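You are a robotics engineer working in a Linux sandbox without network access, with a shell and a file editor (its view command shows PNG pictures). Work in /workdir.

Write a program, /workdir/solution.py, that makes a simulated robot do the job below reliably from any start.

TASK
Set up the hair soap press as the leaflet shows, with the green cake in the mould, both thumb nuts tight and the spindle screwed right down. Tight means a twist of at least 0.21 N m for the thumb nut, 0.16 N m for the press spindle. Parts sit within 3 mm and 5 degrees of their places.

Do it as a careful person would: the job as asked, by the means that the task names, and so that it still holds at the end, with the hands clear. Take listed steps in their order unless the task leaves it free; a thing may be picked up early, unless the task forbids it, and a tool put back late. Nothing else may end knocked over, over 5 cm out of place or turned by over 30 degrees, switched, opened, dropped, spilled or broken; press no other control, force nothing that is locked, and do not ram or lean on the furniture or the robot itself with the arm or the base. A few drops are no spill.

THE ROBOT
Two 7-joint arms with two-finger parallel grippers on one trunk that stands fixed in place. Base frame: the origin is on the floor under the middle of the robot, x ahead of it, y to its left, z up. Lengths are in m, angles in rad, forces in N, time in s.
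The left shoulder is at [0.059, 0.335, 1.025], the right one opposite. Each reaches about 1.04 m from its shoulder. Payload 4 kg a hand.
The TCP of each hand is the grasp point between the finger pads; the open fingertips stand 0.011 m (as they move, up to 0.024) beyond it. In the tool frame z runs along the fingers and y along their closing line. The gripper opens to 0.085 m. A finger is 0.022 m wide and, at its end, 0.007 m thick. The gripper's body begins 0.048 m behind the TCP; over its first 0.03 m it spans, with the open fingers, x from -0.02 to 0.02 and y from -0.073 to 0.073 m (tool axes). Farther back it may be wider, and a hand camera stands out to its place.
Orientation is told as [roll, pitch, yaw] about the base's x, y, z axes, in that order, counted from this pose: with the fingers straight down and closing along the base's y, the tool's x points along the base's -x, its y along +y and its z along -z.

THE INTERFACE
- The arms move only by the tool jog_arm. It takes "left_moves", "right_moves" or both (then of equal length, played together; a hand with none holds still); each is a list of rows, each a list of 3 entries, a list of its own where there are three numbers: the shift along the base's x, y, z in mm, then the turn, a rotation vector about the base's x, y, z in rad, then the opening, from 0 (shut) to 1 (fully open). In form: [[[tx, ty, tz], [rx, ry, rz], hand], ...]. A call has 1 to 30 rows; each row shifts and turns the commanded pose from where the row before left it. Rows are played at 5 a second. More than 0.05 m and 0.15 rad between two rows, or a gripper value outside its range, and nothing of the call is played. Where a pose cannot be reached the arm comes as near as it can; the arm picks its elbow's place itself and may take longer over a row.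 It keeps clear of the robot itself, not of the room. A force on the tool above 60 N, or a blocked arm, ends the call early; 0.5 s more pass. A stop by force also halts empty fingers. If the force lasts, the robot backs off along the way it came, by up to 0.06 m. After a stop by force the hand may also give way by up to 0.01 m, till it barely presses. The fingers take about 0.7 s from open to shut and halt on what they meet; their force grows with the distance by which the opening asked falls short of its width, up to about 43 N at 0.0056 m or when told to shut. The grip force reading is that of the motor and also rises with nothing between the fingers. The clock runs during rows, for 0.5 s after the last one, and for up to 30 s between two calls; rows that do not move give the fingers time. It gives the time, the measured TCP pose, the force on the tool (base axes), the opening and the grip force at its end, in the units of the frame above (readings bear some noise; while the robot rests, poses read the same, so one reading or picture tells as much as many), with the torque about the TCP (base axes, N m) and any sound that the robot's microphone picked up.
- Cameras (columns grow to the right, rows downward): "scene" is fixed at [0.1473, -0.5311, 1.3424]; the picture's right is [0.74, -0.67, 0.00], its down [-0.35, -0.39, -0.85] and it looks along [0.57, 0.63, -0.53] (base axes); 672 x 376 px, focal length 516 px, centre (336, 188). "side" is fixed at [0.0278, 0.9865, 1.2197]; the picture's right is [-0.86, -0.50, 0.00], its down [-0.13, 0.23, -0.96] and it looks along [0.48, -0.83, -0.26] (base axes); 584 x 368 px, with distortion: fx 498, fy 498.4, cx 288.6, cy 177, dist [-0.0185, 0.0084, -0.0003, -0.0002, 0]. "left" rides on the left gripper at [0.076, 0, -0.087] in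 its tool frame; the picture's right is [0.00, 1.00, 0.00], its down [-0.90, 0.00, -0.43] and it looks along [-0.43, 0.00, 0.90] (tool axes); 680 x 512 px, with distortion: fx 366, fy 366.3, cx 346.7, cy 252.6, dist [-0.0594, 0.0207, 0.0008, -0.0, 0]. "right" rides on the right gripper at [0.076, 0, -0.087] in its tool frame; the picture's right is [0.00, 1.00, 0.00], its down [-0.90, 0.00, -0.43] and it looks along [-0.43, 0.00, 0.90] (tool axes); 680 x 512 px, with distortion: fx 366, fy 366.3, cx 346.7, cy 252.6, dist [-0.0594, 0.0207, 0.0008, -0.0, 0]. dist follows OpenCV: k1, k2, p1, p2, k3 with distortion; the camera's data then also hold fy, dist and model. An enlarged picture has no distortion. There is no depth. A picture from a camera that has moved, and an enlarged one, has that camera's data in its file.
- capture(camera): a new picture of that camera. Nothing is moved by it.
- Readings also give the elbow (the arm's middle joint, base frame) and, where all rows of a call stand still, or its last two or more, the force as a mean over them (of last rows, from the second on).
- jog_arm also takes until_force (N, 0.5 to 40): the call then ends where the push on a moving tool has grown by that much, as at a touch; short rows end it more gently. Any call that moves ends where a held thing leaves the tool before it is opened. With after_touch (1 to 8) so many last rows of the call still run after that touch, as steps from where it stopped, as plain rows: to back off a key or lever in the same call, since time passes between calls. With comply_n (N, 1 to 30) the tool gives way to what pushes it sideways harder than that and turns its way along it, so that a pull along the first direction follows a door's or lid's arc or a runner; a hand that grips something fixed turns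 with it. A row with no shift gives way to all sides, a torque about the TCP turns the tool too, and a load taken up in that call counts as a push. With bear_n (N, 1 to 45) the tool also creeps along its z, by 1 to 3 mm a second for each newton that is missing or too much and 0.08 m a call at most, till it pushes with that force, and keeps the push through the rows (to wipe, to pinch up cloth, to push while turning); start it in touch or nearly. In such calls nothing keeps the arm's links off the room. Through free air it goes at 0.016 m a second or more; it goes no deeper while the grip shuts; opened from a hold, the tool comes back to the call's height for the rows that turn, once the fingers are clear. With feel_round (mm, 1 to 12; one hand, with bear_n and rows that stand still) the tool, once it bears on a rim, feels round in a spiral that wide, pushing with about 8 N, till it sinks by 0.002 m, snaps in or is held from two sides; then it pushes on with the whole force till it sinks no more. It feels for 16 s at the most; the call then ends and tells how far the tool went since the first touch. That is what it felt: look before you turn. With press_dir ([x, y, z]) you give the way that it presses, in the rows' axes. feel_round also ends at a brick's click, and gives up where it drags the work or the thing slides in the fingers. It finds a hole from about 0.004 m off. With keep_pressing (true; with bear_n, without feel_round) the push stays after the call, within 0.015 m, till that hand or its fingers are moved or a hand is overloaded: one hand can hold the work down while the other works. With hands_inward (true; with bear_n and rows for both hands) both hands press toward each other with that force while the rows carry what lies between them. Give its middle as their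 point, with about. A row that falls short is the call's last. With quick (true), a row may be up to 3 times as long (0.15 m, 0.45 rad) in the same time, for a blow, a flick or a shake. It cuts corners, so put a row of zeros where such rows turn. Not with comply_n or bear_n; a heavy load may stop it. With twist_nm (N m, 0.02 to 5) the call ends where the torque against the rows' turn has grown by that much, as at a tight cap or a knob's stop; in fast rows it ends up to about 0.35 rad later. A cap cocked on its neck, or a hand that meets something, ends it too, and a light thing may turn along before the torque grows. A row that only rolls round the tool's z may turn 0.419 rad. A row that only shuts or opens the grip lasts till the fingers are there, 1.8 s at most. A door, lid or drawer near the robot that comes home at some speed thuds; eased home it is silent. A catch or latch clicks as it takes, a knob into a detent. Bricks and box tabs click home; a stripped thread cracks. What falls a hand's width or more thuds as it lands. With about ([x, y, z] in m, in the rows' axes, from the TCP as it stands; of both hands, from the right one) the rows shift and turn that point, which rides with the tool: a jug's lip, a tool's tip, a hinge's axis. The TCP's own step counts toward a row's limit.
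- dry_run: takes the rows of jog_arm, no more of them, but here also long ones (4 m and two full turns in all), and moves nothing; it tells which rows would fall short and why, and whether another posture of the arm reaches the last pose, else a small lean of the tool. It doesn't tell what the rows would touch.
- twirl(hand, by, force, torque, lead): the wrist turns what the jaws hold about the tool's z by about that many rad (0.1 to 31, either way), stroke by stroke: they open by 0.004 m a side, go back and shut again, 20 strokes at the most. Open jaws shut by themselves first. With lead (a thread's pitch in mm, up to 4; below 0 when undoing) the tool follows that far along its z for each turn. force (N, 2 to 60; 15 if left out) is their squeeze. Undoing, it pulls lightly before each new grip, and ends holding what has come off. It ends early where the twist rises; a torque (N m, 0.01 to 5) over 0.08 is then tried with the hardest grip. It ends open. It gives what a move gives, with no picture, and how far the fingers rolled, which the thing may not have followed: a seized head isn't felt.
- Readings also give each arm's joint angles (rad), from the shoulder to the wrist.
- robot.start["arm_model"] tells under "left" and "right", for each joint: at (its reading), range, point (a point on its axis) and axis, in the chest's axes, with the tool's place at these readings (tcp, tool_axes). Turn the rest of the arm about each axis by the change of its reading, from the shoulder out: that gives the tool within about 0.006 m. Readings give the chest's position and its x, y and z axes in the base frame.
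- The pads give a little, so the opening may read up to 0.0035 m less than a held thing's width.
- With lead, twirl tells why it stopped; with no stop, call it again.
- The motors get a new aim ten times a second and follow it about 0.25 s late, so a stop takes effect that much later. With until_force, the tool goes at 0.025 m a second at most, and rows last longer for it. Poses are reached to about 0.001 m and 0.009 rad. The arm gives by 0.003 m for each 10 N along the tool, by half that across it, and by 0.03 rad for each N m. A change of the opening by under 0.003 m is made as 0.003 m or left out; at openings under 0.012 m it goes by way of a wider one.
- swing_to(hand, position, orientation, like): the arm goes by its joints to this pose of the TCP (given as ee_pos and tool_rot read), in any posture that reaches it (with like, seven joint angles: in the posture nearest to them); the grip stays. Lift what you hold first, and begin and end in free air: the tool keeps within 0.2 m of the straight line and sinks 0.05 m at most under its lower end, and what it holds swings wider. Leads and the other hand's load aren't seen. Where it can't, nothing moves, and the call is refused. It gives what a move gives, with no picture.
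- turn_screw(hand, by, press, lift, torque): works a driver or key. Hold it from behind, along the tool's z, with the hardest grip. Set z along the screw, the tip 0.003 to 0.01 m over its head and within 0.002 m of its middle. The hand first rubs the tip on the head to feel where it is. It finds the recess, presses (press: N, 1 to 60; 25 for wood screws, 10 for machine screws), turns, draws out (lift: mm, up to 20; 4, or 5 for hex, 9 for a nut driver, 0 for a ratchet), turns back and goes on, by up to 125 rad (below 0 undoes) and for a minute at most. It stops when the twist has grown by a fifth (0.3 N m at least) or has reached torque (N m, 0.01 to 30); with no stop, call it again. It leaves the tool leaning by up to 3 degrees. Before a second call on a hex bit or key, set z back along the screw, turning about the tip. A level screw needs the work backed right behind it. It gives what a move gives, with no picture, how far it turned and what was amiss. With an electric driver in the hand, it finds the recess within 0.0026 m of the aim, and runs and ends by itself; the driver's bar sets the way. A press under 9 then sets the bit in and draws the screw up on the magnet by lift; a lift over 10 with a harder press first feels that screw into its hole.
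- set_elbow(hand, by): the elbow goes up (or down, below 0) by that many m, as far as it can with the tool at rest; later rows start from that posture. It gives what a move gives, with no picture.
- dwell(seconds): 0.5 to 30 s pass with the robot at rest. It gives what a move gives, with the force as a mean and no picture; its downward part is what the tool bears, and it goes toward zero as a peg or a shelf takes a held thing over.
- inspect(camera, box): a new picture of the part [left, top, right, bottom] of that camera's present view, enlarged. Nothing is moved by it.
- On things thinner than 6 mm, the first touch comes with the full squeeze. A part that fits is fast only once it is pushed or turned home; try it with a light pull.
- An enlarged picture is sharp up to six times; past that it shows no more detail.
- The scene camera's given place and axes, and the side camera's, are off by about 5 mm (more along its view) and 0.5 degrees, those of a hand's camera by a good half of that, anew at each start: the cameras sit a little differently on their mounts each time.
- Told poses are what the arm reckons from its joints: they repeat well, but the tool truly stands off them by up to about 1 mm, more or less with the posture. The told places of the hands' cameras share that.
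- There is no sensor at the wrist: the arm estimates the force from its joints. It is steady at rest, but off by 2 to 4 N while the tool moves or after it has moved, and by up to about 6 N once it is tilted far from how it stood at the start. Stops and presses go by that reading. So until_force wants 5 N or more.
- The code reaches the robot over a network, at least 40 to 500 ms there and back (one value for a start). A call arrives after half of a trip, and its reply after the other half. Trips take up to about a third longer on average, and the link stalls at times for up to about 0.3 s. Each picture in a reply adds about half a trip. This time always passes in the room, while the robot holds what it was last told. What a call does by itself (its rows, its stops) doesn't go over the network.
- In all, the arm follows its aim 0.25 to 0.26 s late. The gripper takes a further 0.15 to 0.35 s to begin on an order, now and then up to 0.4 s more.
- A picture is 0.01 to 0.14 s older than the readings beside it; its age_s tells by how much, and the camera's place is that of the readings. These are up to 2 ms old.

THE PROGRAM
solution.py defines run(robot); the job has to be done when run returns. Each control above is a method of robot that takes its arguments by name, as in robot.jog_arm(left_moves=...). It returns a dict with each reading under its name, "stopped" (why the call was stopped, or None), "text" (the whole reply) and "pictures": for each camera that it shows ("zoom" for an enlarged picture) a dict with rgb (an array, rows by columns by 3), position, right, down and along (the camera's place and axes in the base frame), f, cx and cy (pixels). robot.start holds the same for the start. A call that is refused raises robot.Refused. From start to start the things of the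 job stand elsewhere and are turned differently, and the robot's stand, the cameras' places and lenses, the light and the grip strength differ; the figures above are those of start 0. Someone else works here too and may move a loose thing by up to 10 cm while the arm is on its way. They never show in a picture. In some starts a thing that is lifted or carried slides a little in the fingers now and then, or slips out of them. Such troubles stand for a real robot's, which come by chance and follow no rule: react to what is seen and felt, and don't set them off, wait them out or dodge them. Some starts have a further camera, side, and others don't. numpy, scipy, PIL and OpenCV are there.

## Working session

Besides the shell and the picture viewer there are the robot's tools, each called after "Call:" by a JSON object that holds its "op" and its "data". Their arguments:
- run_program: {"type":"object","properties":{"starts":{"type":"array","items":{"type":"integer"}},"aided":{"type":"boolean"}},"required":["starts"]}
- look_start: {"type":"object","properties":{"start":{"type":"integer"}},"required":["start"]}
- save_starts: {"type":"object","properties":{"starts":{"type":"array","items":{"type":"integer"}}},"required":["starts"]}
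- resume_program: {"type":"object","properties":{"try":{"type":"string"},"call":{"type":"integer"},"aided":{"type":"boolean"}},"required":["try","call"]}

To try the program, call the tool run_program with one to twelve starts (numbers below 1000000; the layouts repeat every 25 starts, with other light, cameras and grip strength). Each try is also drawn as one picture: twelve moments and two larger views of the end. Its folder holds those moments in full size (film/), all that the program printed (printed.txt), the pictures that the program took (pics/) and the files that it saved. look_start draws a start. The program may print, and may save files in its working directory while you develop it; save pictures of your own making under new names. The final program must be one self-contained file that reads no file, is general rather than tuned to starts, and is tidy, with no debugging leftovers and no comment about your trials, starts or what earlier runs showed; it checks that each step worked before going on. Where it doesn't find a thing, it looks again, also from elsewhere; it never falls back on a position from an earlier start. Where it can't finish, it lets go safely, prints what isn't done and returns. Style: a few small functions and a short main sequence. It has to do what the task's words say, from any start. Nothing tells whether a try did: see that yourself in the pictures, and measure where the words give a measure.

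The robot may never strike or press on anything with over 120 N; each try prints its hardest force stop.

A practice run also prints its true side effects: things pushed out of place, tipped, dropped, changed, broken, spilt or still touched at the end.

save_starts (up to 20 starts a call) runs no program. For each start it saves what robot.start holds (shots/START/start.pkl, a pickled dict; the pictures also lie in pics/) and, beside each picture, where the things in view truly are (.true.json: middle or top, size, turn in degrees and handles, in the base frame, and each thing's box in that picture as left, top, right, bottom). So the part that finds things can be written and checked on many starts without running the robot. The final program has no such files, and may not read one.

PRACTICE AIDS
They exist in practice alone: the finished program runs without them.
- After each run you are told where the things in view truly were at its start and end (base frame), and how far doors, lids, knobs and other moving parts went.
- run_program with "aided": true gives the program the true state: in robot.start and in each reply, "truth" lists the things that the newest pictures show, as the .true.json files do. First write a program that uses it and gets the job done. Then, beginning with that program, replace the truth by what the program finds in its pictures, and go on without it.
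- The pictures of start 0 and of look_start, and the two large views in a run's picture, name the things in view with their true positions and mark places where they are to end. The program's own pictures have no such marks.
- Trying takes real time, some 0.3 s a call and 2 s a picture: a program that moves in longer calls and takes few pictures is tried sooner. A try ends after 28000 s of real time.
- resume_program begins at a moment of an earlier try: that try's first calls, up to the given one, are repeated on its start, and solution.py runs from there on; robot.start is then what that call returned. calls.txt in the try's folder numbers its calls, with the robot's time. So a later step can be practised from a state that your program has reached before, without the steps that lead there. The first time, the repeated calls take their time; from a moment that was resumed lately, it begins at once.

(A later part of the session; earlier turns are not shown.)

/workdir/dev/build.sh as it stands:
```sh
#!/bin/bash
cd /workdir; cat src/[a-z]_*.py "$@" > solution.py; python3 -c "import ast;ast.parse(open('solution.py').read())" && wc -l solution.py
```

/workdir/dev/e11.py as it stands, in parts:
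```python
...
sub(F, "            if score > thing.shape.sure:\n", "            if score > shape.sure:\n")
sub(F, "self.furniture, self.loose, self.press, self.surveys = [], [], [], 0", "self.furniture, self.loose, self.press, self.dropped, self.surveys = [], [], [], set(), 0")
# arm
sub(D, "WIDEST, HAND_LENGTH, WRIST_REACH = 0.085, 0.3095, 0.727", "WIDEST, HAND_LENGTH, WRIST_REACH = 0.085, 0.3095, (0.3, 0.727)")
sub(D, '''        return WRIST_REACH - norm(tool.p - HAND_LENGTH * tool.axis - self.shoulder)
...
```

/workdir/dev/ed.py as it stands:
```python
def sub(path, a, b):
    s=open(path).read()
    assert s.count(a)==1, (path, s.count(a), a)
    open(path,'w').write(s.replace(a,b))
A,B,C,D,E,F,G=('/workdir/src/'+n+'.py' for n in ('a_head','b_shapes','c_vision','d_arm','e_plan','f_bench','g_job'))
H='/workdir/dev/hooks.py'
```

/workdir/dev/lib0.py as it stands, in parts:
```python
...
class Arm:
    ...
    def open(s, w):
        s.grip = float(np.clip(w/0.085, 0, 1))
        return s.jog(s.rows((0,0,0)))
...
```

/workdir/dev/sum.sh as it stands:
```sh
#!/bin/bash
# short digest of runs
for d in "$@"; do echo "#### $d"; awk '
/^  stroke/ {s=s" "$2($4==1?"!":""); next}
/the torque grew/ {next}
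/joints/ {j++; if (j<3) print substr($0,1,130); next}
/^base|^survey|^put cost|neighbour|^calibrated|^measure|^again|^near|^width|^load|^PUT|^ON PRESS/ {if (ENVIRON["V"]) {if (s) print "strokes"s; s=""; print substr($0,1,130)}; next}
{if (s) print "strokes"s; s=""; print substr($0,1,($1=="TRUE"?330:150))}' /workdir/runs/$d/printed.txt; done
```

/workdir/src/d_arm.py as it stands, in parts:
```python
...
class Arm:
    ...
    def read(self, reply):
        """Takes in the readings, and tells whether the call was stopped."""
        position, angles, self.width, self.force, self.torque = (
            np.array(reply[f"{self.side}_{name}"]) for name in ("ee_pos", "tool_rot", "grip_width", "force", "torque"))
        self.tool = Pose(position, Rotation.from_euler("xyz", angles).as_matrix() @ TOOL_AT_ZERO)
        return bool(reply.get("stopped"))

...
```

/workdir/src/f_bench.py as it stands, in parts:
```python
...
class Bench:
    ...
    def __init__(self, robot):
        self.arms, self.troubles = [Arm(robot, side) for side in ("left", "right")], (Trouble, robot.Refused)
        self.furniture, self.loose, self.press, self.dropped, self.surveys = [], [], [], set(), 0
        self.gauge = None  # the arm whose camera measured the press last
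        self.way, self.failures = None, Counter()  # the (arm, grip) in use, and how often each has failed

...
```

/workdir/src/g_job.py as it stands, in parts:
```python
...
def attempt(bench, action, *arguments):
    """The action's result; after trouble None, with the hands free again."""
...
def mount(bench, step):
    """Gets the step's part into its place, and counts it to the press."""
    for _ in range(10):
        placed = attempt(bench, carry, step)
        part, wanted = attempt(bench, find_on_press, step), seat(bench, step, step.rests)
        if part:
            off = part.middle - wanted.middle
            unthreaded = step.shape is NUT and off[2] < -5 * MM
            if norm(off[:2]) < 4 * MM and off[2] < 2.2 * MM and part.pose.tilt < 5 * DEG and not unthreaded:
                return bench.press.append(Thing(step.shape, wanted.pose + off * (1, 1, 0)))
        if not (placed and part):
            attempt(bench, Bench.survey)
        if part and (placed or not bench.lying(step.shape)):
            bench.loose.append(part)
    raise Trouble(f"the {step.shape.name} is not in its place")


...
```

```bash
cd /workdir; dev/sum.sh 043_start12; grep "^measure" runs/043_start12/printed.txt
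```

```text
#### 043_start12
time 394.3 041_start12/state1s0
=== checkpoint 1 calls 12 time 415.1 real 40 cpu 31
plan flower die cost 0.24 right grip 1 lean 12 tilt 0 -> 0 [ 9.02 -7.91  3.64] [  3.34 -11.52  -3.28] [ 0.74 -0.09  0.76]
plan flower die cost 0.24 right grip 1 lean 12 tilt 0 -> 0 [ 7.84 -9.09 -4.34] [  3.34 -11.52  -3.28] [ 0.74 -0.09  0.76]
=== checkpoint 2 calls 46 time 527.0 real 102 cpu 38
plan mould ring cost 1.36 right grip 7 lean 60 tilt 88 -> 0 [-28.84   6.56  50.67] [ 38.57 -45.96  -2.65] [0.57 0.14 0.75]
DOWN True [0.34 0.94 2.  ] [ 1.4 -2.9  0.4]
Trouble: the mould ring is not on the press.
plan mould ring cost 0.24 right grip 1 lean 12 tilt 0 -> 0 [ 8.43 -8.54  1.94] [  3.36 -11.52  -3.2 ] [ 0.74 -0.1   0.77]
plan mould ring cost 0.24 right grip 1 lean 12 tilt 0 -> 0 [ 8.7  -8.26  3.8 ] [  3.36 -11.52  -3.2 ] [ 0.74 -0.1   0.77]
=== checkpoint 3 calls 114 time 724.6 real 264 cpu 107
plan soap cake cost 2.16 left grip 3 lean 36 tilt 90 -> 0 [-46.24 -27.77 137.04] [-19.96 -29.96  -1.11] [ 0.74 -0.1   0.81]
=== checkpoint 4 calls 142 time 792.9 real 301 cpu 111
plan press piston cost 1.45 left grip 4 lean 48 tilt 89 -> 0 [ 31.62 -27.78 -88.56] [-26.64 -39.93  -1.15] [ 0.74 -0.1   0.8 ]
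=== checkpoint 5 calls 166 time 849.2 real 338 cpu 116
TRUE {'base': [[0.0, 0.0, 0.0, 0]], 'die': [[0.0, 0.0, -36.0, 0]], 'ring': [[0.0, 0.0, -15.0, 180]], 'cake': [[-1.0, 2.0, -16.0, 0]], 'piston': [[0.0, 0.0, 11.0, 0]], 'board': [[50.0, 29.0, -59.0, 0]]}
plan press bridge cost 0.76 left grip 2 lean 24 tilt 0 -> 0 [-23.99  -0.8  -51.07] [ -5.66 -23.32  18.99] [ 0.74 -0.1   0.84]
plan press bridge cost 0.76 left grip 2 lean 24 tilt 0 -> 0 [-23.99  -0.74 -51.23] [ -5.66 -23.32  18.99] [ 0.74 -0.1   0.84]
=== checkpoint 6 calls 196 time 920.3 real 384 cpu 121
plan thumb nut cost 2.91 right grip 9 lean 75 tilt 90 -> 0 [ -5.2  -14.55 147.89] [ 25.65 -70.48 -23.17] [0.57 0.14 0.75]
DOWN False [-1.28  2.07 -0.63] [ 0.5 -2.6  0.3]
Trouble: the thumb nut is not on the press.
plan thumb nut cost 0.00 right grip 0 lean 0 tilt 0 -> 0 [-0.   -0.   -2.01] [ 0.   -0.    3.61] [ 0.67 -0.08  0.86]
=== checkpoint 7 calls 265 time 1125.1 real 576 cpu 226
plan thumb nut cost 0.48 right grip 2 lean 24 tilt 0 -> 0 [ 17.75 -16.16   4.92] [  6.75 -23.03  -0.32] [ 0.8  -0.11  0.86]
plan thumb nut cost 0.48 right grip 2 lean 24 tilt 0 -> 0 [ 17.02 -16.92   2.34] [  6.75 -23.03  -0.32] [ 0.8  -0.11  0.86]
=== checkpoint 8 calls 297 time 1208.5 real 622 cpu 239
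TRUE {'base': [[0.0, 0.0, 0.0, 0]], 'die': [[0.0, -1.0, -36.0, 0]], 'ring': [[0.0, -1.0, -15.0, 180]], 'cake': [[-1.0, 1.0, -16.0, 0]], 'piston': [[0.0, -1.0, 11.0, 0]], 'bridge': [[-1.0, -1.0, 38.0, 0]], 'nut': [[68.0, -17.0, 59.0, 0], [-68.0, 16.0, 59.0, 0]], 'board': [[50.0, 28.0, -59.0, 0]]}
measure flower die 0.82 [566 175 762] tilt 0.0 err [ 0.2  1.3 -0.5] tilt 0
measure flower die 0.84 [565 175 763] tilt 0.0 err [-0.6  1.5  0.2] tilt 0
measure mould ring 0.53 [ 645 -280  784] tilt 88.1 err [0.8 1.5 0.8] tilt 90
measure mould ring 0.76 [570 138 773] tilt 0.0 err [-0.9  1.1 -2.6] tilt 180
measure mould ring 1.05 [571 139 776] tilt 0.0 err [-0.2  1.6  0.1] tilt 180
measure soap cake 0.47 [668 141 775] tilt 89.9 err [ 0.1  0.1 -0.8] tilt 94
measure press piston 0.54 [634  63 777] tilt 89.1 err [ 0.8  1.3 -2. ] tilt 90
measure press bridge 0.92 [595 -72 761] tilt 0.0 err [ 0.1  1.8 -0.1] tilt 0
measure press bridge 0.92 [596 -73 761] tilt 0.0 err [1.4 1.1 0.2] tilt 0
measure thumb nut 0.59 [ 619 -221  767] tilt 90.4 err [-0.4  1.  -0.9] tilt 90
measure thumb nut 0.88 [ 562 -240  761] tilt 0.0 err [-0.1  1.2  0.4] tilt 0
measure thumb nut 0.90 [569 138 761] tilt 0.0 err [-0.4  0.3 -0.4] tilt 0
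measure thumb nut 1.01 [568 139 761] tilt 0.0 err [-0.7  1.  -0.1] tilt 0
```

```bash
cd /workdir/dev; cat > /tmp/e6.py <<'EOF'
from ed import *
s=open(B).read().rstrip('\n')+'\n'; open(B,'w').write(s)
sub(F, '''        self.furniture, self.loose, self.press, self.dropped, self.surveys = [], [], [], set(), 0
''', '''        self.furniture, self.loose, self.press, self.surveys = [], [], [], 0
        self.dropped = set()  # the shapes that may have fallen, and so may lie any way up
''')
sub(G, '''    for _ in range(10):
        placed = attempt(bench, carry, step)
''', '''    for repeats in range(10):
        placed = attempt(bench, carry, step)
''')
sub(G, '''        if not (placed and part):
''', '''        if placed or repeats > 1:
            bench.dropped.add(step.shape)
        if not (placed and part):
''')
EOF
PYTHONPATH=. python3 /tmp/e6.py; cd ..; for f in src/*.py; do echo "$f: head $(head -3 $f | grep -c '^$') tail $(tail -3 $f | grep -c '^$')"; done; sed -n '/^def mount/,/^def stroke/p' src/g_job.py; dev/build.sh dev/hooks.py
```

```text
src/a_head.py: head 1 tail 2
src/b_shapes.py: head 1 tail 0
src/c_vision.py: head 2 tail 0
src/d_arm.py: head 2 tail 0
src/e_plan.py: head 2 tail 0
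src/f_bench.py: head 2 tail 0
src/g_job.py: head 2 tail 0
def mount(bench, step):
    """Gets the step's part into its place, and counts it to the press."""
    for repeats in range(10):
        placed = attempt(bench, carry, step)
        part, wanted = attempt(bench, find_on_press, step), seat(bench, step, step.rests)
        if part:
            off = part.middle - wanted.middle
            unthreaded = step.shape is NUT and off[2] < -5 * MM
            if norm(off[:2]) < 4 * MM and off[2] < 2.2 * MM and part.pose.tilt < 5 * DEG and not unthreaded:
                return bench.press.append(Thing(step.shape, wanted.pose + off * (1, 1, 0)))
        if placed or repeats > 1:
            bench.dropped.add(step.shape)
        if not (placed and part):
            attempt(bench, Bench.survey)
        if part and (placed or not bench.lying(step.shape)):
            bench.loose.append(part)
    raise Trouble(f"the {step.shape.name} is not in its place")


def stroke(arm, part, grip, headings, pitch, home, twist):
1330 solution.py
```

Call:
{"op": "run_program", "data": {"starts": [4,54,56,28], "aided": true}}

```text
start 4: the program ran to its end; ended at 1356 s after 546 calls; force stops 0; side effects: none; picture: runs/044_start4/film.png
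truly, at the start (base frame, m): press base middle [0.718, 0.137, 0.808], turned -89.0 degrees; flower die middle [0.543, 0.358, 0.763], turned 19.0 degrees; mould ring middle [0.72, 0.292, 0.776], turned -89.0 degrees; soap cake middle [0.654, 0.39, 0.764], turned -166.0 degrees; press piston middle [0.743, 0.399, 0.767], turned -88.0 degrees; press bridge middle [0.594, 0.134, 0.761], turned -89.0 degrees; thumb nut middle [0.606, -0.006, 0.761], turned -52.0 degrees; thumb nut middle [0.667, -0.053, 0.761], turned -148.0 degrees; press spindle middle [0.737, -0.111, 0.775], turned -22.0 degrees; shampoo bar middle [0.638, -0.19, 0.755], turned -94.0 degrees; parts stand middle [0.742, -0.043, 0.766], turned -89.0 degrees; green mailer left inner wall middle [0.658, -0.301, 0.746], turned to 0.0 degrees (shut 90.0, open 0.0); hair oil carton middle [0.758, -0.185, 0.756], turned -94.0 degrees; green mailer left front ear middle [0.571, -0.38, 0.746], turned to -0.0 degrees (shut 90.0, open 0.0); green mailer left wall top middle [0.658, -0.335, 0.746], turned to 0.0 degrees (shut 90.0, open 0.0)
truly, at the end (base frame, m): press base middle [0.719, 0.136, 0.808], turned -89.0 degrees; flower die middle [0.718, 0.135, 0.772], turned -21.0 degrees; mould ring middle [0.718, 0.134, 0.793], turned -129.0 degrees; soap cake middle [0.718, 0.136, 0.792], turned 168.0 degrees; press piston middle [0.718, 0.134, 0.819], turned -109.0 degrees; press bridge middle [0.719, 0.135, 0.846], turned -89.0 degrees; thumb nut middle [0.717, 0.206, 0.86], turned -46.0 degrees; thumb nut middle [0.72, 0.066, 0.86], turned -150.0 degrees; press spindle middle [0.719, 0.135, 0.862], turned -106.0 degrees; green mailer front wall middle [0.57, -0.5, 0.746], turned to 0.0 degrees (shut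 90.0, open 0.0); green mailer left front ear middle [0.571, -0.38, 0.746], turned to -0.0 degrees (shut 90.0, open 0.0); green mailer right front ear middle [0.571, -0.62, 0.746], turned to -0.0 degrees (shut 90.0, open 0.0); green mailer middle [0.658, -0.5, 0.746], turned -90.0 degrees; green mailer left outer wall middle [0.658, -0.37, 0.746], turned to -0.0 degrees (shut 90.0, open 0.0); green mailer right outer wall middle [0.658, -0.63, 0.746], turned to -0.0 degrees (shut 90.0, open 0.0); green mailer left wall top middle [0.658, -0.335, 0.746], turned to 0.0 degrees (shut 90.0, open 0.0)
truly, parts that move: green mailer left inner wall turns from 90 (shut) to 0 (open) degrees: 0 at the start, 0 to 0 on the way, 0 at the end; green mailer left front ear turns from 90 (shut) to 0 (open) degrees: -0 at the start, -0 to -0 on the way, -0 at the end; green mailer left wall top turns from 90 (shut) to 0 (open) degrees: 0 at the start, 0 to 0 on the way, 0 at the end; green mailer left outer wall turns from 90 (shut) to 0 (open) degrees: -0 at the start, -0 to -0 on the way, -0 at the end; green mailer front wall turns from 90 (shut) to 0 (open) degrees: 0 at the start, 0 to 0 on the way, 0 at the end; green mailer right front ear turns from 90 (shut) to 0 (open) degrees: -0 at the start, -0 to -0 on the way, -0 at the end; green mailer right outer wall turns from 90 (shut) to 0 (open) degrees: -0 at the start, -0 to -0 on the way, -0 at the end; green mailer right wall top turns from 90 (shut) to 0 (open) degrees: 0 at the start, 0 to 0 on the way, 0 at the end
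 -0.2 -2. ]
  stroke 140 stop 0 at 0.36 z 3.0 [-2.2  0.9 -0.5]
  stroke 140 stop 0 at 0.36 z 2.3 [-4.1 -1.3  0.2]
   [stop 497] stopped in row 10 (left hand): the torque grew by the amount asked; the commanded pose is now the measured one
  stroke 68 stop 1 at 0.36 z 1.6 [-2.3  1.7  0.2]
   [stop 501] stopped in row 16 (left hand): the torque grew by the amount asked; the commanded pose is now the measured one
  stroke 110 stop 1 at 0.36 z 1.3 [-1.8  0.2  1. ]
  stroke 140 stop 0 at 0.36 z 0.8 [-0.1  1.5  0.6]
   [stop 509] stopped in row 18 (left hand): the torque grew by the amount asked; the commanded pose is now the measured one
  stroke 119 stop 1 at 0.36 z 0.1 [-1.8  1.1  0.9]
   [stop 513] stopped in row 3 (left hand): the torque grew by the amount asked; the commanded pose is now the measured one
  stroke 5 stop 1 at 0.36 z 0.0 [-0.1 -0.2  0. ]
   [stop 517] stopped in row 3 (left hand): the torque grew by the amount asked; the commanded pose is now the measured one
  stroke 6 stop 1 at 0.36 z 0.0 [-0.5  0.1 -1.4]
   [stop 521] stopped in row 3 (left hand): the torque grew by the amount asked; the commanded pose is now the measured one
  stroke 5 stop 1 at 0.36 z 0.0 [-1.7  1.1 -0.8]
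   [stop 525] stopped in row 2 (left hand): the torque grew by the amount asked; the commanded pose is now the measured one
  stroke 0 stop 1 at 0.16 z 0.0 [-1.3 -0.3  1.8]
   [stop 529] stopped in row 2 (left hand): the torque grew by the amount asked; the commanded pose is now the measured one
  stroke 1 stop 1 at 0.16 z 0.0 [-0.5 -0.1  1.5]
   [stop 533] stopped in row 2 (left hand): the torque grew by the amount asked; the commanded pose is now the measured one
  stroke -0 stop 1 at 0.16 z 0.0 [-2.5  0.8  1.2]
   [stop 537] stopped in row 2 (left hand): the torque grew by the amount asked; the commanded pose is now the measured one
  stroke 1 stop 1 at 0.16 z 0.0 [-0.4 -0.4  1.4]
base press base 0.45 [720 136 810] tilt 0.0 err [ 1.  -0.4  2.1] tilt 0 rel [ 0.1 -0.3  0.3] yaw 0.04
ON PRESS press spindle 0.66 [720 135 863] tilt 0.0 err [1.5 0.4 1.2] tilt 0 rel [-0.2 -0.5 79.9] yaw -106.82
=== checkpoint 9 calls 546 time 1356.4 real 890 cpu 124
TRUE {'base': [[0.0, 0.0, 0.0, 0]], 'die': [[-1.0, -1.0, -36.0, 0]], 'ring': [[-1.0, -2.0, -15.0, 0]], 'cake': [[-1.0, 0.0, -16.0, 0]], 'piston': [[-1.0, -2.0, 11.0, 0]], 'bridge': [[0.0, -1.0, 38.0, 0]], 'nut': [[-2.0, 70.0, 52.0, 0], [1.0, -70.0, 52.0, 0]], 'spindle': [[0.0, -1.0, 54.0, 0]], 'board': [[65.0, 2.0, -59.0, 0]]}

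start 54: the program ran to its end; ended at 1443 s after 582 calls; force stops 0; side effects: none; picture: runs/044_start54/film.png
truly, at the start (base frame, m): press base middle [0.718, 0.137, 0.808], turned -89.0 degrees; flower die middle [0.543, 0.358, 0.763], turned 19.0 degrees; mould ring middle [0.72, 0.292, 0.776], turned -89.0 degrees; soap cake middle [0.654, 0.391, 0.764], turned -166.0 degrees; press piston middle [0.743, 0.399, 0.767], turned -88.0 degrees; press bridge middle [0.593, 0.134, 0.761], turned -89.0 degrees; thumb nut middle [0.606, -0.005, 0.761], turned -52.0 degrees; thumb nut middle [0.667, -0.053, 0.761], turned -148.0 degrees; press spindle middle [0.737, -0.11, 0.775], turned -22.0 degrees; shampoo bar middle [0.638, -0.19, 0.755], turned -94.0 degrees; parts stand middle [0.742, -0.043, 0.766], turned -89.0 degrees; green mailer left inner wall middle [0.658, -0.301, 0.746], turned to 0.0 degrees (shut 90.0, open 0.0); hair oil carton middle [0.758, -0.185, 0.756], turned -94.0 degrees; green mailer left wall top middle [0.658, -0.335, 0.746], turned to 0.0 degrees (shut 90.0, open 0.0); green mailer left front ear middle [0.571, -0.38, 0.746], turned to -0.0 degrees (shut 90.0, open 0.0); green mailer left outer wall middle [0.658, -0.37, 0.746], turned to -0.0 degrees (shut 90.0, open 0.0)
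truly, at the end (base frame, m): press base middle [0.719, 0.137, 0.808], turned -89.0 degrees; flower die middle [0.718, 0.136, 0.772], turned -21.0 degrees; mould ring middle [0.718, 0.136, 0.793], turned -124.0 degrees; soap cake middle [0.719, 0.138, 0.792], turned 173.0 degrees; press piston middle [0.718, 0.136, 0.819], turned -109.0 degrees; press bridge middle [0.719, 0.137, 0.846], turned -89.0 degrees; thumb nut middle [0.718, 0.207, 0.86], turned -47.0 degrees; thumb nut middle [0.72, 0.067, 0.86], turned -162.0 degrees; press spindle middle [0.719, 0.137, 0.862], turned -104.0 degrees; green mailer front wall middle [0.57, -0.5, 0.746], turned to 0.0 degrees (shut 90.0, open 0.0); green mailer right front ear middle [0.572, -0.62, 0.746], turned to -0.0 degrees (shut 90.0, open 0.0); green mailer left front ear middle [0.571, -0.38, 0.746], turned to -0.0 degrees (shut 90.0, open 0.0); green mailer middle [0.658, -0.5, 0.746], turned -90.0 degrees; green mailer right outer wall middle [0.658, -0.63, 0.746], turned to -0.0 degrees (shut 90.0, open 0.0); green mailer left outer wall middle [0.658, -0.37, 0.746], turned to -0.0 degrees (shut 90.0, open 0.0); green mailer right wall top middle [0.658, -0.665, 0.746], turned to 0.0 degrees (shut 90.0, open 0.0)
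truly, parts that move: green mailer left inner wall turns from 90 (shut) to 0 (open) degrees: 0 at the start, 0 to 0 on the way, 0 at the end; green mailer left wall top turns from 90 (shut) to 0 (open) degrees: 0 at the start, 0 to 0 on the way, 0 at the end; green mailer left front ear turns from 90 (shut) to 0 (open) degrees: -0 at the start, -0 to -0 on the way, -0 at the end; green mailer left outer wall turns from 90 (shut) to 0 (open) degrees: -0 at the start, -0 to -0 on the way, -0 at the end; green mailer front wall turns from 90 (shut) to 0 (open) degrees: 0 at the start, 0 to 0 on the way, 0 at the end; green mailer right front ear turns from 90 (shut) to 0 (open) degrees: -0 at the start, -0 to -0 on the way, -0 at the end; green mailer right outer wall turns from 90 (shut) to 0 (open) degrees: -0 at the start, -0 to -0 on the way, -0 at the end; green mailer left back ear turns from 90 (shut) to 0 (open) degrees: 0 at the start, 0 to 0 on the way, 0 at the end
7.3 [-0.4  2.5  0. ]
  stroke 140 stop 0 at 0.36 z 6.6 [-3.3  0.4  0. ]
  stroke 140 stop 0 at 0.36 z 5.9 [-4.3 -0.1  0.6]
  stroke 140 stop 0 at 0.36 z 5.2 [-3.4  0.  -0.6]
  stroke 140 stop 0 at 0.36 z 4.6 [-1.9 -0.3 -0.5]
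  stroke 140 stop 0 at 0.36 z 3.9 [-3.8  1.   1. ]
  stroke 140 stop 0 at 0.36 z 3.2 [ 0.3 -0.5 -0.6]
  stroke 140 stop 0 at 0.36 z 2.5 [-0.9  1.  -0.4]
  stroke 140 stop 0 at 0.36 z 1.8 [-0.2 -0.1  0.1]
  stroke 140 stop 0 at 0.36 z 1.2 [-1.7  2.9 -0.4]
  stroke 140 stop 0 at 0.36 z 0.5 [ 0.8 -0.7 -1.4]
   [stop 545] stopped in row 9 (left hand): the torque grew by the amount asked; the commanded pose is now the measured one
  stroke 59 stop 1 at 0.36 z 0.0 [ 1.4 -0.1 -0.4]
   [stop 549] stopped in row 2 (left hand): the torque grew by the amount asked; the commanded pose is now the measured one
  stroke 1 stop 1 at 0.36 z 0.0 [ 0.9  1.3 -0.6]
   [stop 553] stopped in row 2 (left hand): the torque grew by the amount asked; the commanded pose is now the measured one
  stroke 3 stop 1 at 0.36 z 0.0 [0.8 1.  0.4]
   [stop 557] stopped in row 3 (left hand): the torque grew by the amount asked; the commanded pose is now the measured one
  stroke 7 stop 1 at 0.36 z 0.0 [ 2.7 -0.5 -0.4]
   [stop 561] stopped in row 2 (left hand): the torque grew by the amount asked; the commanded pose is now the measured one
  stroke 0 stop 1 at 0.16 z 0.0 [ 0.6 -0.1 -0.6]
   [stop 565] stopped in row 2 (left hand): the torque grew by the amount asked; the commanded pose is now the measured one
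  stroke 0 stop 1 at 0.16 z 0.0 [ 0.6 -0.5 -0.4]
   [stop 569] stopped in row 2 (left hand): the torque grew by the amount asked; the commanded pose is now the measured one
  stroke 1 stop 1 at 0.16 z 0.0 [-1.   0.9 -0.4]
   [stop 573] stopped in row 2 (left hand): the torque grew by the amount asked; the commanded pose is now the measured one
  stroke 0 stop 1 at 0.16 z 0.0 [0.5 1.  0. ]
base press base 0.54 [720 138 809] tilt 0.0 err [0.6 1.4 1.4] tilt 0 rel [ 0.3 -0.3  0.7] yaw -0.14
ON PRESS press spindle 0.73 [720 138 863] tilt 0.0 err [0.8 1.3 0.6] tilt 0 rel [-0.1 -0.3 80. ] yaw -45.24
=== checkpoint 9 calls 582 time 1442.8 real 919 cpu 125
TRUE {'base': [[0.0, 0.0, 0.0, 0]], 'die': [[-1.0, -1.0, -36.0, 0]], 'ring': [[-1.0, -1.0, -15.0, 0]], 'cake': [[0.0, 1.0, -16.0, 0]], 'piston': [[-1.0, -1.0, 11.0, 0]], 'bridge': [[0.0, 0.0, 38.0, 0]], 'nut': [[-1.0, 70.0, 52.0, 0], [1.0, -70.0, 52.0, 0]], 'spindle': [[0.0, 0.0, 54.0, 0]], 'board': [[65.0, 1.0, -59.0, 0]]}

start 56: the program ran to its end; ended at 1678 s after 662 calls; force stops 0; side effects: none; picture: runs/044_start56/film.png
truly, at the start (base frame, m): press base middle [0.708, -0.028, 0.808], turned -90.0 degrees; flower die middle [0.571, 0.169, 0.763], turned -38.0 degrees; mould ring middle [0.712, 0.127, 0.776], turned -90.0 degrees; soap cake middle [0.647, 0.187, 0.765], turned -90.0 degrees; press piston middle [0.718, 0.214, 0.77], turned -143.0 degrees; press bridge middle [0.551, -0.018, 0.761], turned 89.0 degrees; thumb nut middle [0.589, -0.139, 0.761], turned -174.0 degrees; thumb nut middle [0.546, -0.263, 0.761], turned 68.0 degrees; press spindle middle [0.665, -0.197, 0.768], turned -31.0 degrees; shampoo bar middle [0.638, -0.34, 0.755], turned -94.0 degrees; parts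 stand middle [0.728, -0.208, 0.766], turned -90.0 degrees; green mailer left inner wall middle [0.658, -0.451, 0.746], turned to 0.0 degrees (shut 90.0, open 0.0); hair oil carton middle [0.758, -0.335, 0.756], turned -94.0 degrees; green mailer left wall top middle [0.658, -0.485, 0.746], turned to 0.0 degrees (shut 90.0, open 0.0); green mailer left front ear middle [0.571, -0.53, 0.746], turned to -0.0 degrees (shut 90.0, open 0.0); green mailer left outer wall middle [0.658, -0.52, 0.746], turned to -0.0 degrees (shut 90.0, open 0.0)
truly, at the end (base frame, m): press base middle [0.708, -0.028, 0.808], turned -90.0 degrees; flower die middle [0.707, -0.029, 0.772], turned -34.0 degrees; mould ring middle [0.707, -0.03, 0.793], turned -115.0 degrees; soap cake middle [0.708, -0.029, 0.792], turned -110.0 degrees; press piston middle [0.708, -0.03, 0.819], turned -167.0 degrees; press bridge middle [0.708, -0.028, 0.846], turned 90.0 degrees; thumb nut middle [0.708, 0.042, 0.86], turned -178.0 degrees; thumb nut middle [0.707, -0.098, 0.86], turned 54.0 degrees; press spindle middle [0.708, -0.028, 0.862], turned 131.0 degrees; green mailer left front ear middle [0.571, -0.53, 0.746], turned to -0.0 degrees (shut 90.0, open 0.0); green mailer left wall top middle [0.658, -0.485, 0.746], turned to 0.0 degrees (shut 90.0, open 0.0); green mailer left outer wall middle [0.658, -0.52, 0.746], turned to -0.0 degrees (shut 90.0, open 0.0); green mailer left inner wall middle [0.658, -0.451, 0.746], turned to 0.0 degrees (shut 90.0, open 0.0); green mailer front wall middle [0.57, -0.65, 0.746], turned to 0.0 degrees (shut 90.0, open 0.0); shampoo bar middle [0.638, -0.34, 0.755], turned -94.0 degrees; green mailer middle [0.658, -0.65, 0.746], turned -90.0 degrees
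truly, parts that move: green mailer left inner wall turns from 90 (shut) to 0 (open) degrees: 0 at the start, 0 to 0 on the way, 0 at the end; green mailer left wall top turns from 90 (shut) to 0 (open) degrees: 0 at the start, 0 to 0 on the way, 0 at the end; green mailer left front ear turns from 90 (shut) to 0 (open) degrees: -0 at the start, -0 to -0 on the way, -0 at the end; green mailer left outer wall turns from 90 (shut) to 0 (open) degrees: -0 at the start, -0 to -0 on the way, -0 at the end; green mailer front wall turns from 90 (shut) to 0 (open) degrees: 0 at the start, 0 to 0 on the way, 0 at the end

  stroke 120 stop 0 at 0.36 z 5.9 [ 1.6 -1.8  1.9]
  stroke 120 stop 0 at 0.36 z 5.3 [ 2.  -3.9  3.6]
  stroke 120 stop 0 at 0.36 z 4.7 [ 2.4 -4.7  2.5]
  stroke 120 stop 0 at 0.36 z 4.2 [ 1.8 -2.1  1.9]
  stroke 120 stop 0 at 0.36 z 3.6 [ 0.8 -1.5  2.2]
  stroke 120 stop 0 at 0.36 z 3.0 [ 2.8 -2.3  2.6]
  stroke 120 stop 0 at 0.36 z 2.4 [ 2.8 -1.7  2.2]
  stroke 120 stop 0 at 0.36 z 1.8 [ 2.  -0.5  2.9]
  stroke 120 stop 0 at 0.36 z 1.2 [ 2.5 -2.2  0.8]
  stroke 120 stop 0 at 0.36 z 0.7 [ 1.7 -2.   2.7]
   [stop 625] stopped in row 17 (right hand): the torque grew by the amount asked; the commanded pose is now the measured one
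  stroke 118 stop 1 at 0.36 z 0.1 [ 2.7 -2.4  2.4]
   [stop 629] stopped in row 2 (right hand): the torque grew by the amount asked; the commanded pose is now the measured one
  stroke 3 stop 1 at 0.36 z 0.0 [ 2.5 -1.4  2.3]
   [stop 633] stopped in row 3 (right hand): the torque grew by the amount asked; the commanded pose is now the measured one
  stroke 5 stop 1 at 0.36 z 0.0 [4.4 0.2 1.8]
   [stop 637] stopped in row 3 (right hand): the torque grew by the amount asked; the commanded pose is now the measured one
  stroke 4 stop 1 at 0.36 z 0.0 [ 1.7 -0.9  1.7]
   [stop 641] stopped in row 2 (right hand): the torque grew by the amount asked; the commanded pose is now the measured one
  stroke 0 stop 1 at 0.16 z 0.0 [ 1.6 -1.2  2.1]
   [stop 645] stopped in row 2 (right hand): the torque grew by the amount asked; the commanded pose is now the measured one
  stroke 1 stop 1 at 0.16 z 0.0 [ 2.  -2.   1.7]
   [stop 649] stopped in row 2 (right hand): the torque grew by the amount asked; the commanded pose is now the measured one
  stroke 1 stop 1 at 0.16 z 0.0 [ 1.4 -0.7  1.2]
   [stop 653] stopped in row 2 (right hand): the torque grew by the amount asked; the commanded pose is now the measured one
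  stroke 1 stop 1 at 0.16 z 0.0 [ 0.7 -0.5  2.6]
base press base 0.46 [708 -28 809] tilt 0.0 err [ 0.2 -0.2  1.1] tilt 0 rel [ 0.  -0.  -0.6] yaw -0.14
ON PRESS press spindle 0.71 [709 -28 862] tilt 0.0 err [ 0.8 -0.2  0.1] tilt 0 rel [-0.  -0.6 79.9] yaw -49.12
=== checkpoint 9 calls 662 time 1677.5 real 1058 cpu 137
TRUE {'base': [[0.0, 0.0, 0.0, 0]], 'die': [[-1.0, -1.0, -36.0, 0]], 'ring': [[-1.0, -2.0, -15.0, 0]], 'cake': [[0.0, -1.0, -16.0, 0]], 'piston': [[0.0, -2.0, 11.0, 0]], 'bridge': [[0.0, 0.0, 38.0, 0]], 'nut': [[0.0, 70.0, 52.0, 0], [-1.0, -70.0, 52.0, 0]], 'spindle': [[0.0, 0.0, 54.0, 0]], 'board': [[65.0, 0.0, -59.0, 0]]}

start 28: the program ran to its end; ended at 1791 s after 688 calls; force stops 0; side effects: none; picture: runs/044_start28/film.png
truly, at the start (base frame, m): press base middle [0.706, 0.02, 0.808], turned -91.0 degrees; flower die middle [0.565, 0.211, 0.763], turned 158.0 degrees; mould ring middle [0.713, 0.175, 0.776], turned -91.0 degrees; soap cake middle [0.647, 0.216, 0.765], turned -2.0 degrees; press piston middle [0.751, 0.276, 0.769], turned -109.0 degrees; press bridge middle [0.548, 0.016, 0.761], turned -85.0 degrees; thumb nut middle [0.539, -0.137, 0.761], turned 124.0 degrees; thumb nut middle [0.657, -0.187, 0.761], turned 72.0 degrees; press spindle middle [0.747, -0.258, 0.759], turned -75.0 degrees; shampoo bar middle [0.638, -0.29, 0.755], turned -94.0 degrees; work board middle [0.771, 0.019, 0.749], turned -91.0 degrees; parts stand middle [0.724, -0.16, 0.766], turned -91.0 degrees
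truly, at the end (base frame, m): press base middle [0.707, 0.02, 0.808], turned -91.0 degrees; flower die middle [0.707, 0.02, 0.772], turned 134.0 degrees; mould ring middle [0.707, 0.019, 0.793], turned -124.0 degrees; soap cake middle [0.706, 0.02, 0.792], turned -20.0 degrees; press piston middle [0.708, 0.019, 0.819], turned -137.0 degrees; press bridge middle [0.707, 0.02, 0.846], turned -91.0 degrees; thumb nut middle [0.705, -0.05, 0.86], turned 102.0 degrees; thumb nut middle [0.708, 0.09, 0.86], turned 57.0 degrees; press spindle middle [0.707, 0.02, 0.862], turned -168.0 degrees; green mailer left front ear middle [0.572, -0.48, 0.746], turned to -0.0 degrees (shut 90.0, open 0.0); green mailer front wall middle [0.57, -0.6, 0.746], turned to 0.0 degrees (shut 90.0, open 0.0); green mailer left outer wall middle [0.658, -0.47, 0.746], turned to -0.0 degrees (shut 90.0, open 0.0); green mailer left wall top middle [0.658, -0.435, 0.746], turned to 0.0 degrees (shut 90.0, open 0.0); green mailer left inner wall middle [0.658, -0.401, 0.746], turned to 0.0 degrees (shut 90.0, open 0.0); green mailer middle [0.658, -0.6, 0.746], turned -90.0 degrees; green mailer right front ear middle [0.572, -0.72, 0.746], turned to -0.0 degrees (shut 90.0, open 0.0)
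truly, parts that move: green mailer left inner wall turns from 90 (shut) to 0 (open) degrees: 0 at the start, 0 to 0 on the way, 0 at the end; green mailer left front ear turns from 90 (shut) to 0 (open) degrees: -0 at the start, -0 to -0 on the way, -0 at the end; green mailer left wall top turns from 90 (shut) to 0 (open) degrees: 0 at the start, 0 to 0 on the way, 0 at the end; green mailer left outer wall turns from 90 (shut) to 0 (open) degrees: -0 at the start, -0 to -0 on the way, -0 at the end; green mailer front wall turns from 90 (shut) to 0 (open) degrees: 0 at the start, 0 to 0 on the way, 0 at the end; green mailer right front ear turns from 90 (shut) to 0 (open) degrees: -0 at the start, -0 to -0 on the way, -0 at the end; green mailer left back ear turns from 90 (shut) to 0 (open) degrees: 0 at the start, 0 to 0 on the way, 0 at the end
 stop 0 at 0.36 z 4.3 [-5.9  0.2  0.5]
  stroke 120 stop 0 at 0.36 z 3.7 [-1.2 -0.5 -1.8]
  stroke 120 stop 0 at 0.36 z 3.2 [-2.8  1.5  1.9]
  stroke 120 stop 0 at 0.36 z 2.6 [-3.6  1.6 -1.3]
   [stop 635] stopped in row 10 (left hand): the torque grew by the amount asked; the commanded pose is now the measured one
  stroke 66 stop 1 at 0.36 z 2.0 [-0.9  0.  -1.6]
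  stroke 120 stop 0 at 0.36 z 1.7 [-4.5  3.  -0.4]
  stroke 120 stop 0 at 0.36 z 1.1 [-1.4  0.4  0.1]
  stroke 120 stop 0 at 0.36 z 0.5 [-5.1  2.8 -0.5]
   [stop 651] stopped in row 13 (left hand): the torque grew by the amount asked; the commanded pose is now the measured one
  stroke 87 stop 1 at 0.36 z 0.0 [-2.  1. -1.]
   [stop 655] stopped in row 3 (left hand): the torque grew by the amount asked; the commanded pose is now the measured one
  stroke 12 stop 1 at 0.36 z 0.0 [-0.9 -0.4 -1.3]
   [stop 659] stopped in row 3 (left hand): the torque grew by the amount asked; the commanded pose is now the measured one
  stroke 12 stop 1 at 0.36 z 0.0 [-2.4 -0.1 -0.1]
   [stop 663] stopped in row 2 (left hand): the torque grew by the amount asked; the commanded pose is now the measured one
  stroke 3 stop 1 at 0.36 z 0.0 [-0.6  0.   0.9]
   [stop 667] stopped in row 3 (left hand): the torque grew by the amount asked; the commanded pose is now the measured one
  stroke 8 stop 1 at 0.16 z 0.0 [ 1.4  0.7 -0.2]
   [stop 671] stopped in row 2 (left hand): the torque grew by the amount asked; the commanded pose is now the measured one
  stroke 1 stop 1 at 0.16 z 0.0 [-0.1  1.4  0.3]
   [stop 675] stopped in row 2 (left hand): the torque grew by the amount asked; the commanded pose is now the measured one
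  stroke 0 stop 1 at 0.16 z 0.0 [-0.2  1.  -1.3]
   [stop 679] stopped in row 2 (left hand): the torque grew by the amount asked; the commanded pose is now the measured one
  stroke 1 stop 1 at 0.16 z 0.0 [-1.1  0.5  0.1]
base press base 0.43 [707  20 808] tilt 0.0 err [ 0.  -0.2 -0.1] tilt 0 rel [-0.2 -0.1  0.3] yaw -0.07
ON PRESS press spindle 0.70 [707  20 862] tilt 0.0 err [ 0.2 -0.3  0.4] tilt 0 rel [-0.1 -0.2 81.3] yaw -47.13
=== checkpoint 9 calls 688 time 1791.4 real 1093 cpu 105
TRUE {'base': [[0.0, 0.0, 0.0, 0]], 'die': [[0.0, 0.0, -36.0, 0]], 'ring': [[0.0, -1.0, -15.0, 0]], 'cake': [[-1.0, 0.0, -16.0, 0]], 'piston': [[1.0, -1.0, 11.0, 0]], 'bridge': [[0.0, 0.0, 38.0, 0]], 'nut': [[-2.0, -70.0, 52.0, 0], [1.0, 70.0, 52.0, 0]], 'spindle': [[0.0, 0.0, 54.0, 0]], 'board': [[65.0, -1.0, -59.0, 0]]}
```

```bash
cd /workdir; dev/sum.sh 044_start4 044_start54 044_start56 044_start28 | grep -v "^plan\|checkpoint\|^TRUE" | cut -c1-260; python3 dev/yaws.py 044_start4 044_start54 044_start56 044_start28; cat dev/yaws.py
```

```text
#### 044_start4
strokes left lean 0 [ 59.02 -80.98]
strokes 140 140 140 140 140 140 140 140 140 140 140 140 140 140 140 80! 4! 4! 5! 1! 1! 1! 2!
strokes left lean 12 [ 48. -92.]
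strokes 140 140 140 140 140 140 140 140 140 140 140 140 140 140 140 72! 11! 8! 10! 1! 2! 3! 2!
strokes left lean 12 [ 53.4 -86.6]
   [435 joints right] [ 0.24  0.99 -1.02  0.87 -2.24 -1.1   2.93] elbow [0.401, -0.2549, 1.26]
strokes 140 49! 140 140 140 132! 140 140 140 140 140 140 140 68! 110! 140 119! 5! 6! 5! 0! 1! -0! 1!
#### 044_start54
strokes left lean 0 [ 59.11 -80.89]
strokes 140 140 140 140 140 140 140 140 140 140 140 140 140 140 140 78! 140 63! 12! 14! 13! 1! 5! 3! 2!
strokes left lean 12 [ 47.98 -92.02]
strokes 140 140 140 140 140 140 140 140 140 140 140 140 140 140 140 105! 15! 140 112! 140 20! 140 25! 66! 3! 2! 3! -0! 1! 1! 0!
strokes left lean 0 [ 53.34 -86.66]
strokes 140 140 140 140 140 140 140 140 140 140 140 140 140 140 140 59! 1! 3! 7! 0! 0! 1! 0!
#### 044_start56
FELT [ 0.81 -1.79  2.4 ] [5.9 4.9 8. ]
strokes left lean 12 [ 45.66 -94.34]
strokes 140 140 140 140 140 140 140 140 140 140 140 140 140 140 140 140 140 140 140 140 140 140 140 12! 140 140 14! 140 140 16! 140 11! 6! 2! 50
strokes right lean 0 [ 89.98 -50.02]
strokes 140 140 140 140 140 140 140 140 140 140 140 140 140 140 140 140 140 140 140 140 71! 140 140 140 140 140 140 140 140 5! 7! 7! 7!
strokes right lean 12 [ 85.13 -34.87]
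strokes 120 120 120 120 120 120 120 120 120 120 120 120 120 120 120 120 120 118! 3! 5! 4! 0! 1! 1! 1!
#### 044_start28
strokes left lean 0 [ 49.3 -90.7]
strokes 140 140 140 140 140 140 140 140 140 140 140 140 140 140 140 84! 64! 140 140 21! 140 140 72! 140 114! 140 5! 140 140 7! 140 28! 27! 30! 140 10! 4! 9! 7! 29!
strokes right lean 12 [ 93.92 -46.08]
strokes 140 140 140 140 140 140 140 140 140 140 140 140 140 140 140 111! 140 140 24! 19! 24! 140 140 24! 140 24! 28! 70! 72! 52! 28! 140 140 140 140 9! 140 5! 5! 6! 5!
strokes left lean 12 [ 33.99 -86.01]
strokes 120 120 120 120 120 120 120 120 86! 120 120 120 120 120 66! 120 120 120 87! 12! 12! 3! 8! 1! 0! 1!
## 044_start4 grip ['42.6', '42.6', '42.1', '43.2', '43.2', '42.5', '42.6', '42.7']
   nut+ [(59, 0), (52, 23), (52, 22)]
   nut- [(59, 0), (52, 12)]
   dle [(64, 0), (54, -3)]
## 044_start54 grip ['35.7', '35.8', '35.8', '36.0', '35.6', '35.6', '36.5', '36.0']
   nut+ [(59, 0), (52, 17)]
   nut- [(59, 0), (52, 27)]
   dle [(64, 0), (54, -5)]
## 044_start56 grip ['23.6', '23.8', '23.4', '24.3', '23.6', '24.4', '24.1', '23.6']
   nut+ [(59, 0), (52, 24)]
   nut- [(59, 0), (52, 25)]
   dle [(64, 0), (54, -1)]
## 044_start28 grip ['36.1', '36.2', '36.9', '37.1', '36.8', '37.4', '36.8', '36.9']
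   nut+ [(59, 0), (52, 29), (52, 28)]
   nut- [(59, 0), (52, 28)]
   dle [(64, 0), (54, -4)]
import pickle,glob,sys,numpy as np,re
for d in sys.argv[1:]:
    print('##',d, 'grip', re.findall(r'grip (\d+\.\d)', open(f'/workdir/runs/{d}/printed.txt').read())[:12]); hist={}
    for f in sorted(glob.glob(f'/workdir/runs/{d}/k*_press.pkl')):
        T=pickle.load(open(f,'rb'))[-1]
        if 'press base' not in T: continue
        b=np.array(T['press base'][0]['centre'])
        for n in ('thumb nut','press spindle'):
            for t in T.get(n,[]):
                c=(np.array(t['centre'])-b)*1000
                if c[2]>45 and np.hypot(*c[:2])<80:
                    key=n[-3:]+('' if n[0]=='p' else '+' if c[1]>0 else '-'); e=(round(c[2]),t['yaw']-T['press base'][0]['yaw'])
                    if hist.setdefault(key,[e])[-1]!=e: hist[key].append(e)
    for k,h in hist.items(): print('  ',k,[(z,int((h[0][1]-y+180)%360-180)) for z,y in h])
```

```bash
cd /workdir; for d in $(ls runs | grep -E "^0(3[2-9]|4[04])_"); do echo "== $d $(grep -o 'grip [0-9]*\.[0-9]$' runs/$d/printed.txt | head -1)"; dev/sum.sh $d | grep "^strokes" | awk '/lean/ {l=$2" "$4; next} {s=0; out=""; for(i=2;i<=NF;i++){v=$i+0; if (s+v<2160) {s+=v; if ($i ~ /!/) f=f"f"} else if (out=="") {out=(s+v-2160) ($i ~ /!/?"!":"") " |"; s=9999} else out=out" "$i}; print "   ",l,f,out; f=""}' | head -2; python3 dev/yaws.py $d | grep nut; done 2>&1 | cut -c1-170
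```

```text
== 032_start3 grip 25.9
    left 0  34! | 140 140 140 3! 2!
    right 12  80 | 140 140 140 140 3! 5!
   nut+ [(59, 0), (52, 21), (52, 20)]
   nut- [(59, 0), (52, 21)]
== 032_start4 grip 42.9
    left 0  80 | 5! 112! 29! 5! 3!
    left 24  52! | 140 0! 1!
   nut+ [(59, 0), (52, 27)]
   nut- [(59, 0), (52, 26)]
== 032_start5 grip 20.7
    left 0  80 | 140 140 140 140 3! 50
    left 0 f 
   nut+ [(59, 0), (52, 18), (52, 21), (52, 23), (52, 25), (52, 24)]
   nut- [(59, 0), (52, 16)]
== 033_start0 
== 034_start3 grip 25.3
    left 12 ff 5! | 1! 1! 0! 0!
   nut+ [(52, 0), (52, -1)]
   nut- [(52, 0)]
== 035_start4 grip 43.3
   nut+ [(52, 0)]
   nut- [(52, 0)]
== 036_start5 grip 21.2
   nut+ [(52, 0)]
   nut- [(52, 0)]
== 037_start2 grip 28.9
    left 24 ffff 
    left 24 fffffffffffff 
   nut+ [(59, 0), (58, 162), (52, 20)]
   nut- [(59, 0), (52, 24)]
== 037_start6 grip 21.7
== 037_start7 grip 24.6
    left 0 ff 28 | 82! 140 18! 140 140 140 140 86! 140 140 0! 1! 24! 0!
    right 12  80 | 140 140 140 140 140 140 140 45! 140 29! 140 20! 8! 50 5!
   nut+ [(59, 0), (52, 20), (52, 19)]
   nut- [(59, 0), (52, 22), (52, 27), (52, 28)]
== 037_start9 grip 36.1
    left 0  26! | 14! 17! 1! 1! 1! 0!
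    left 24  0 | 18! 120 73! 29! 120 10! 28! 9! 11! 8! 6! 4!
   nut+ [(59, 0), (52, 20)]
   nut- [(59, 0), (52, 26)]
== 038_start6 grip 22.2
    left 12  80 | 140 140 23! 140 140 94! 140 140 140 140 140 140 140 140 6! 50 7! 8!
    right 0  80 | 140 140 140 140 140 140 140 140 140 140 140 140 140 49! 4! 3! 3!
   nut+ [(59, 0), (52, 24)]
   nut- [(59, 0), (52, 24), (52, 23)]
== 039_start10 grip 37.1
    right 24  80 | 140 140 121! 31! 140 140 29! 58! 57! 35! 140 29! 140 35! 37! 79! 78! 140 140 126! 32! 50 17! 50
    right 24 ffffffff 
   nut+ [(59, 0), (52, 30), (52, 34), (52, 33)]
   nut- [(59, 0), (52, 28)]
== 039_start11 grip 25.1
    left 12  80 | 140 140 94! 140 140 140 140 140 140 140 140 140 120! 7! 8! 7! 8!
    right 24  80 | 140 140 140 140 140 140 140 140 140 34! 140 140 140 140 16! 16! 50 20!
   nut+ [(59, 0), (52, 24), (52, 23)]
   nut- [(59, 0), (52, 22)]
== 039_start12 grip 35.9
    right 0  16! | 27! 5! 140 6! 7! 140 5! 140 6! 6! 6! 14! 4! 2! 2!
    right 24  40 | 100 29! 25! 7! 27! 24! 100 76! 79! 17! 73! 31! 80! 11! 12! 13! 11! 11! 28! 13!
   nut+ [(59, 0), (59, -2), (52, 24)]
   nut- [(59, 0), (52, 26)]
== 039_start2 grip 29.7
    left 24 fffffff 99! | 120 106! 42! 39! 64! 61! 120 20! 22! 91! 106! 120 91! 120 102! 24! 43! 22! 25! 67! 58! 49! 17! 44! 69! 68! 9! 24! 3! 15!
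    right 12  0 | 120 120 120 120 120 120 94! 120 120 120 120 33! 120 8! 94! 8! 8! 120 97! 120 3! 6! 34! 4!
   nut+ [(59, 0), (52, 26), (52, 25)]
   nut- [(59, 0), (52, 27)]
== 040_start29 grip 31.5
    left 0  34! | 140 140 125! 13! 13! 10! 3! 6! 4! 5!
    left 12  20! | 16! 13! 16! 9! 7! 8! 5!
   nut+ [(59, 0), (52, 23)]
   nut- [(59, 0), (52, 17)]
== 040_start31 grip 23.1
    left 12  80 | 140 140 140 140 140 140 140 29! 140 140 140 116! 140 140 50 12! 7! 32!
    right 0 f 123 | 22! 67! 140 140 140 140 16! 20! 140 140 140 140 140 140 140 24! 3! 21! 4! 3!
   nut+ [(59, 0), (52, 25)]
   nut- [(59, 0), (52, 25)]
== 040_start4 grip 42.8
    left 0 f 22 | 10! 5! 7! 1! 2! 2! 2!
   nut+ [(59, 0), (52, 12)]
   nut- [(52, 0), (52, -8), (52, -9), (52, -26)]
== 040_start6 grip 21.5
    left 12  80 | 140 117! 140 140 140 140 29! 140 140 140 140 140 140 140 14! 7! 29! 13!
    right 0  80 | 140 140 140 140 140 140 140 66! 140 140 140 140 140 50 29! 4! 4!
   nut+ [(59, 0), (52, 22)]
   nut- [(59, 0), (52, 23)]
== 044_start28 grip 36.1
    left 0  24! | 64! 140 140 21! 140 140 72! 140 114! 140 5! 140 140 7! 140 28! 27! 30! 140 10! 4! 9! 7! 29!
    right 12  51! | 140 140 24! 19! 24! 140 140 24! 140 24! 28! 70! 72! 52! 28! 140 140 140 140 9! 140 5! 5! 6! 5!
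   nut+ [(59, 0), (52, 29), (52, 28)]
   nut- [(59, 0), (52, 28)]
== 044_start4 grip 42.6
    left 0  20! | 4! 4! 5! 1! 1! 1! 2!
    left 12  12! | 11! 8! 10! 1! 2! 3! 2!
   nut+ [(59, 0), (52, 23), (52, 22)]
   nut- [(59, 0), (52, 12)]
== 044_start54 grip 35.7
    left 0  18! | 140 63! 12! 14! 13! 1! 5! 3! 2!
    left 12  45! | 15! 140 112! 140 20! 140 25! 66! 3! 2! 3! -0! 1! 1! 0!
   nut+ [(59, 0), (52, 17)]
   nut- [(59, 0), (52, 27)]
== 044_start56 grip 23.6
    left 12  80 | 140 140 140 140 140 140 140 12! 140 140 14! 140 140 16! 140 11! 6! 2! 50
    right 0  80 | 140 140 140 140 71! 140 140 140 140 140 140 140 140 5! 7! 7! 7!
   nut+ [(59, 0), (52, 24)]
   nut- [(59, 0), (52, 25)]
```

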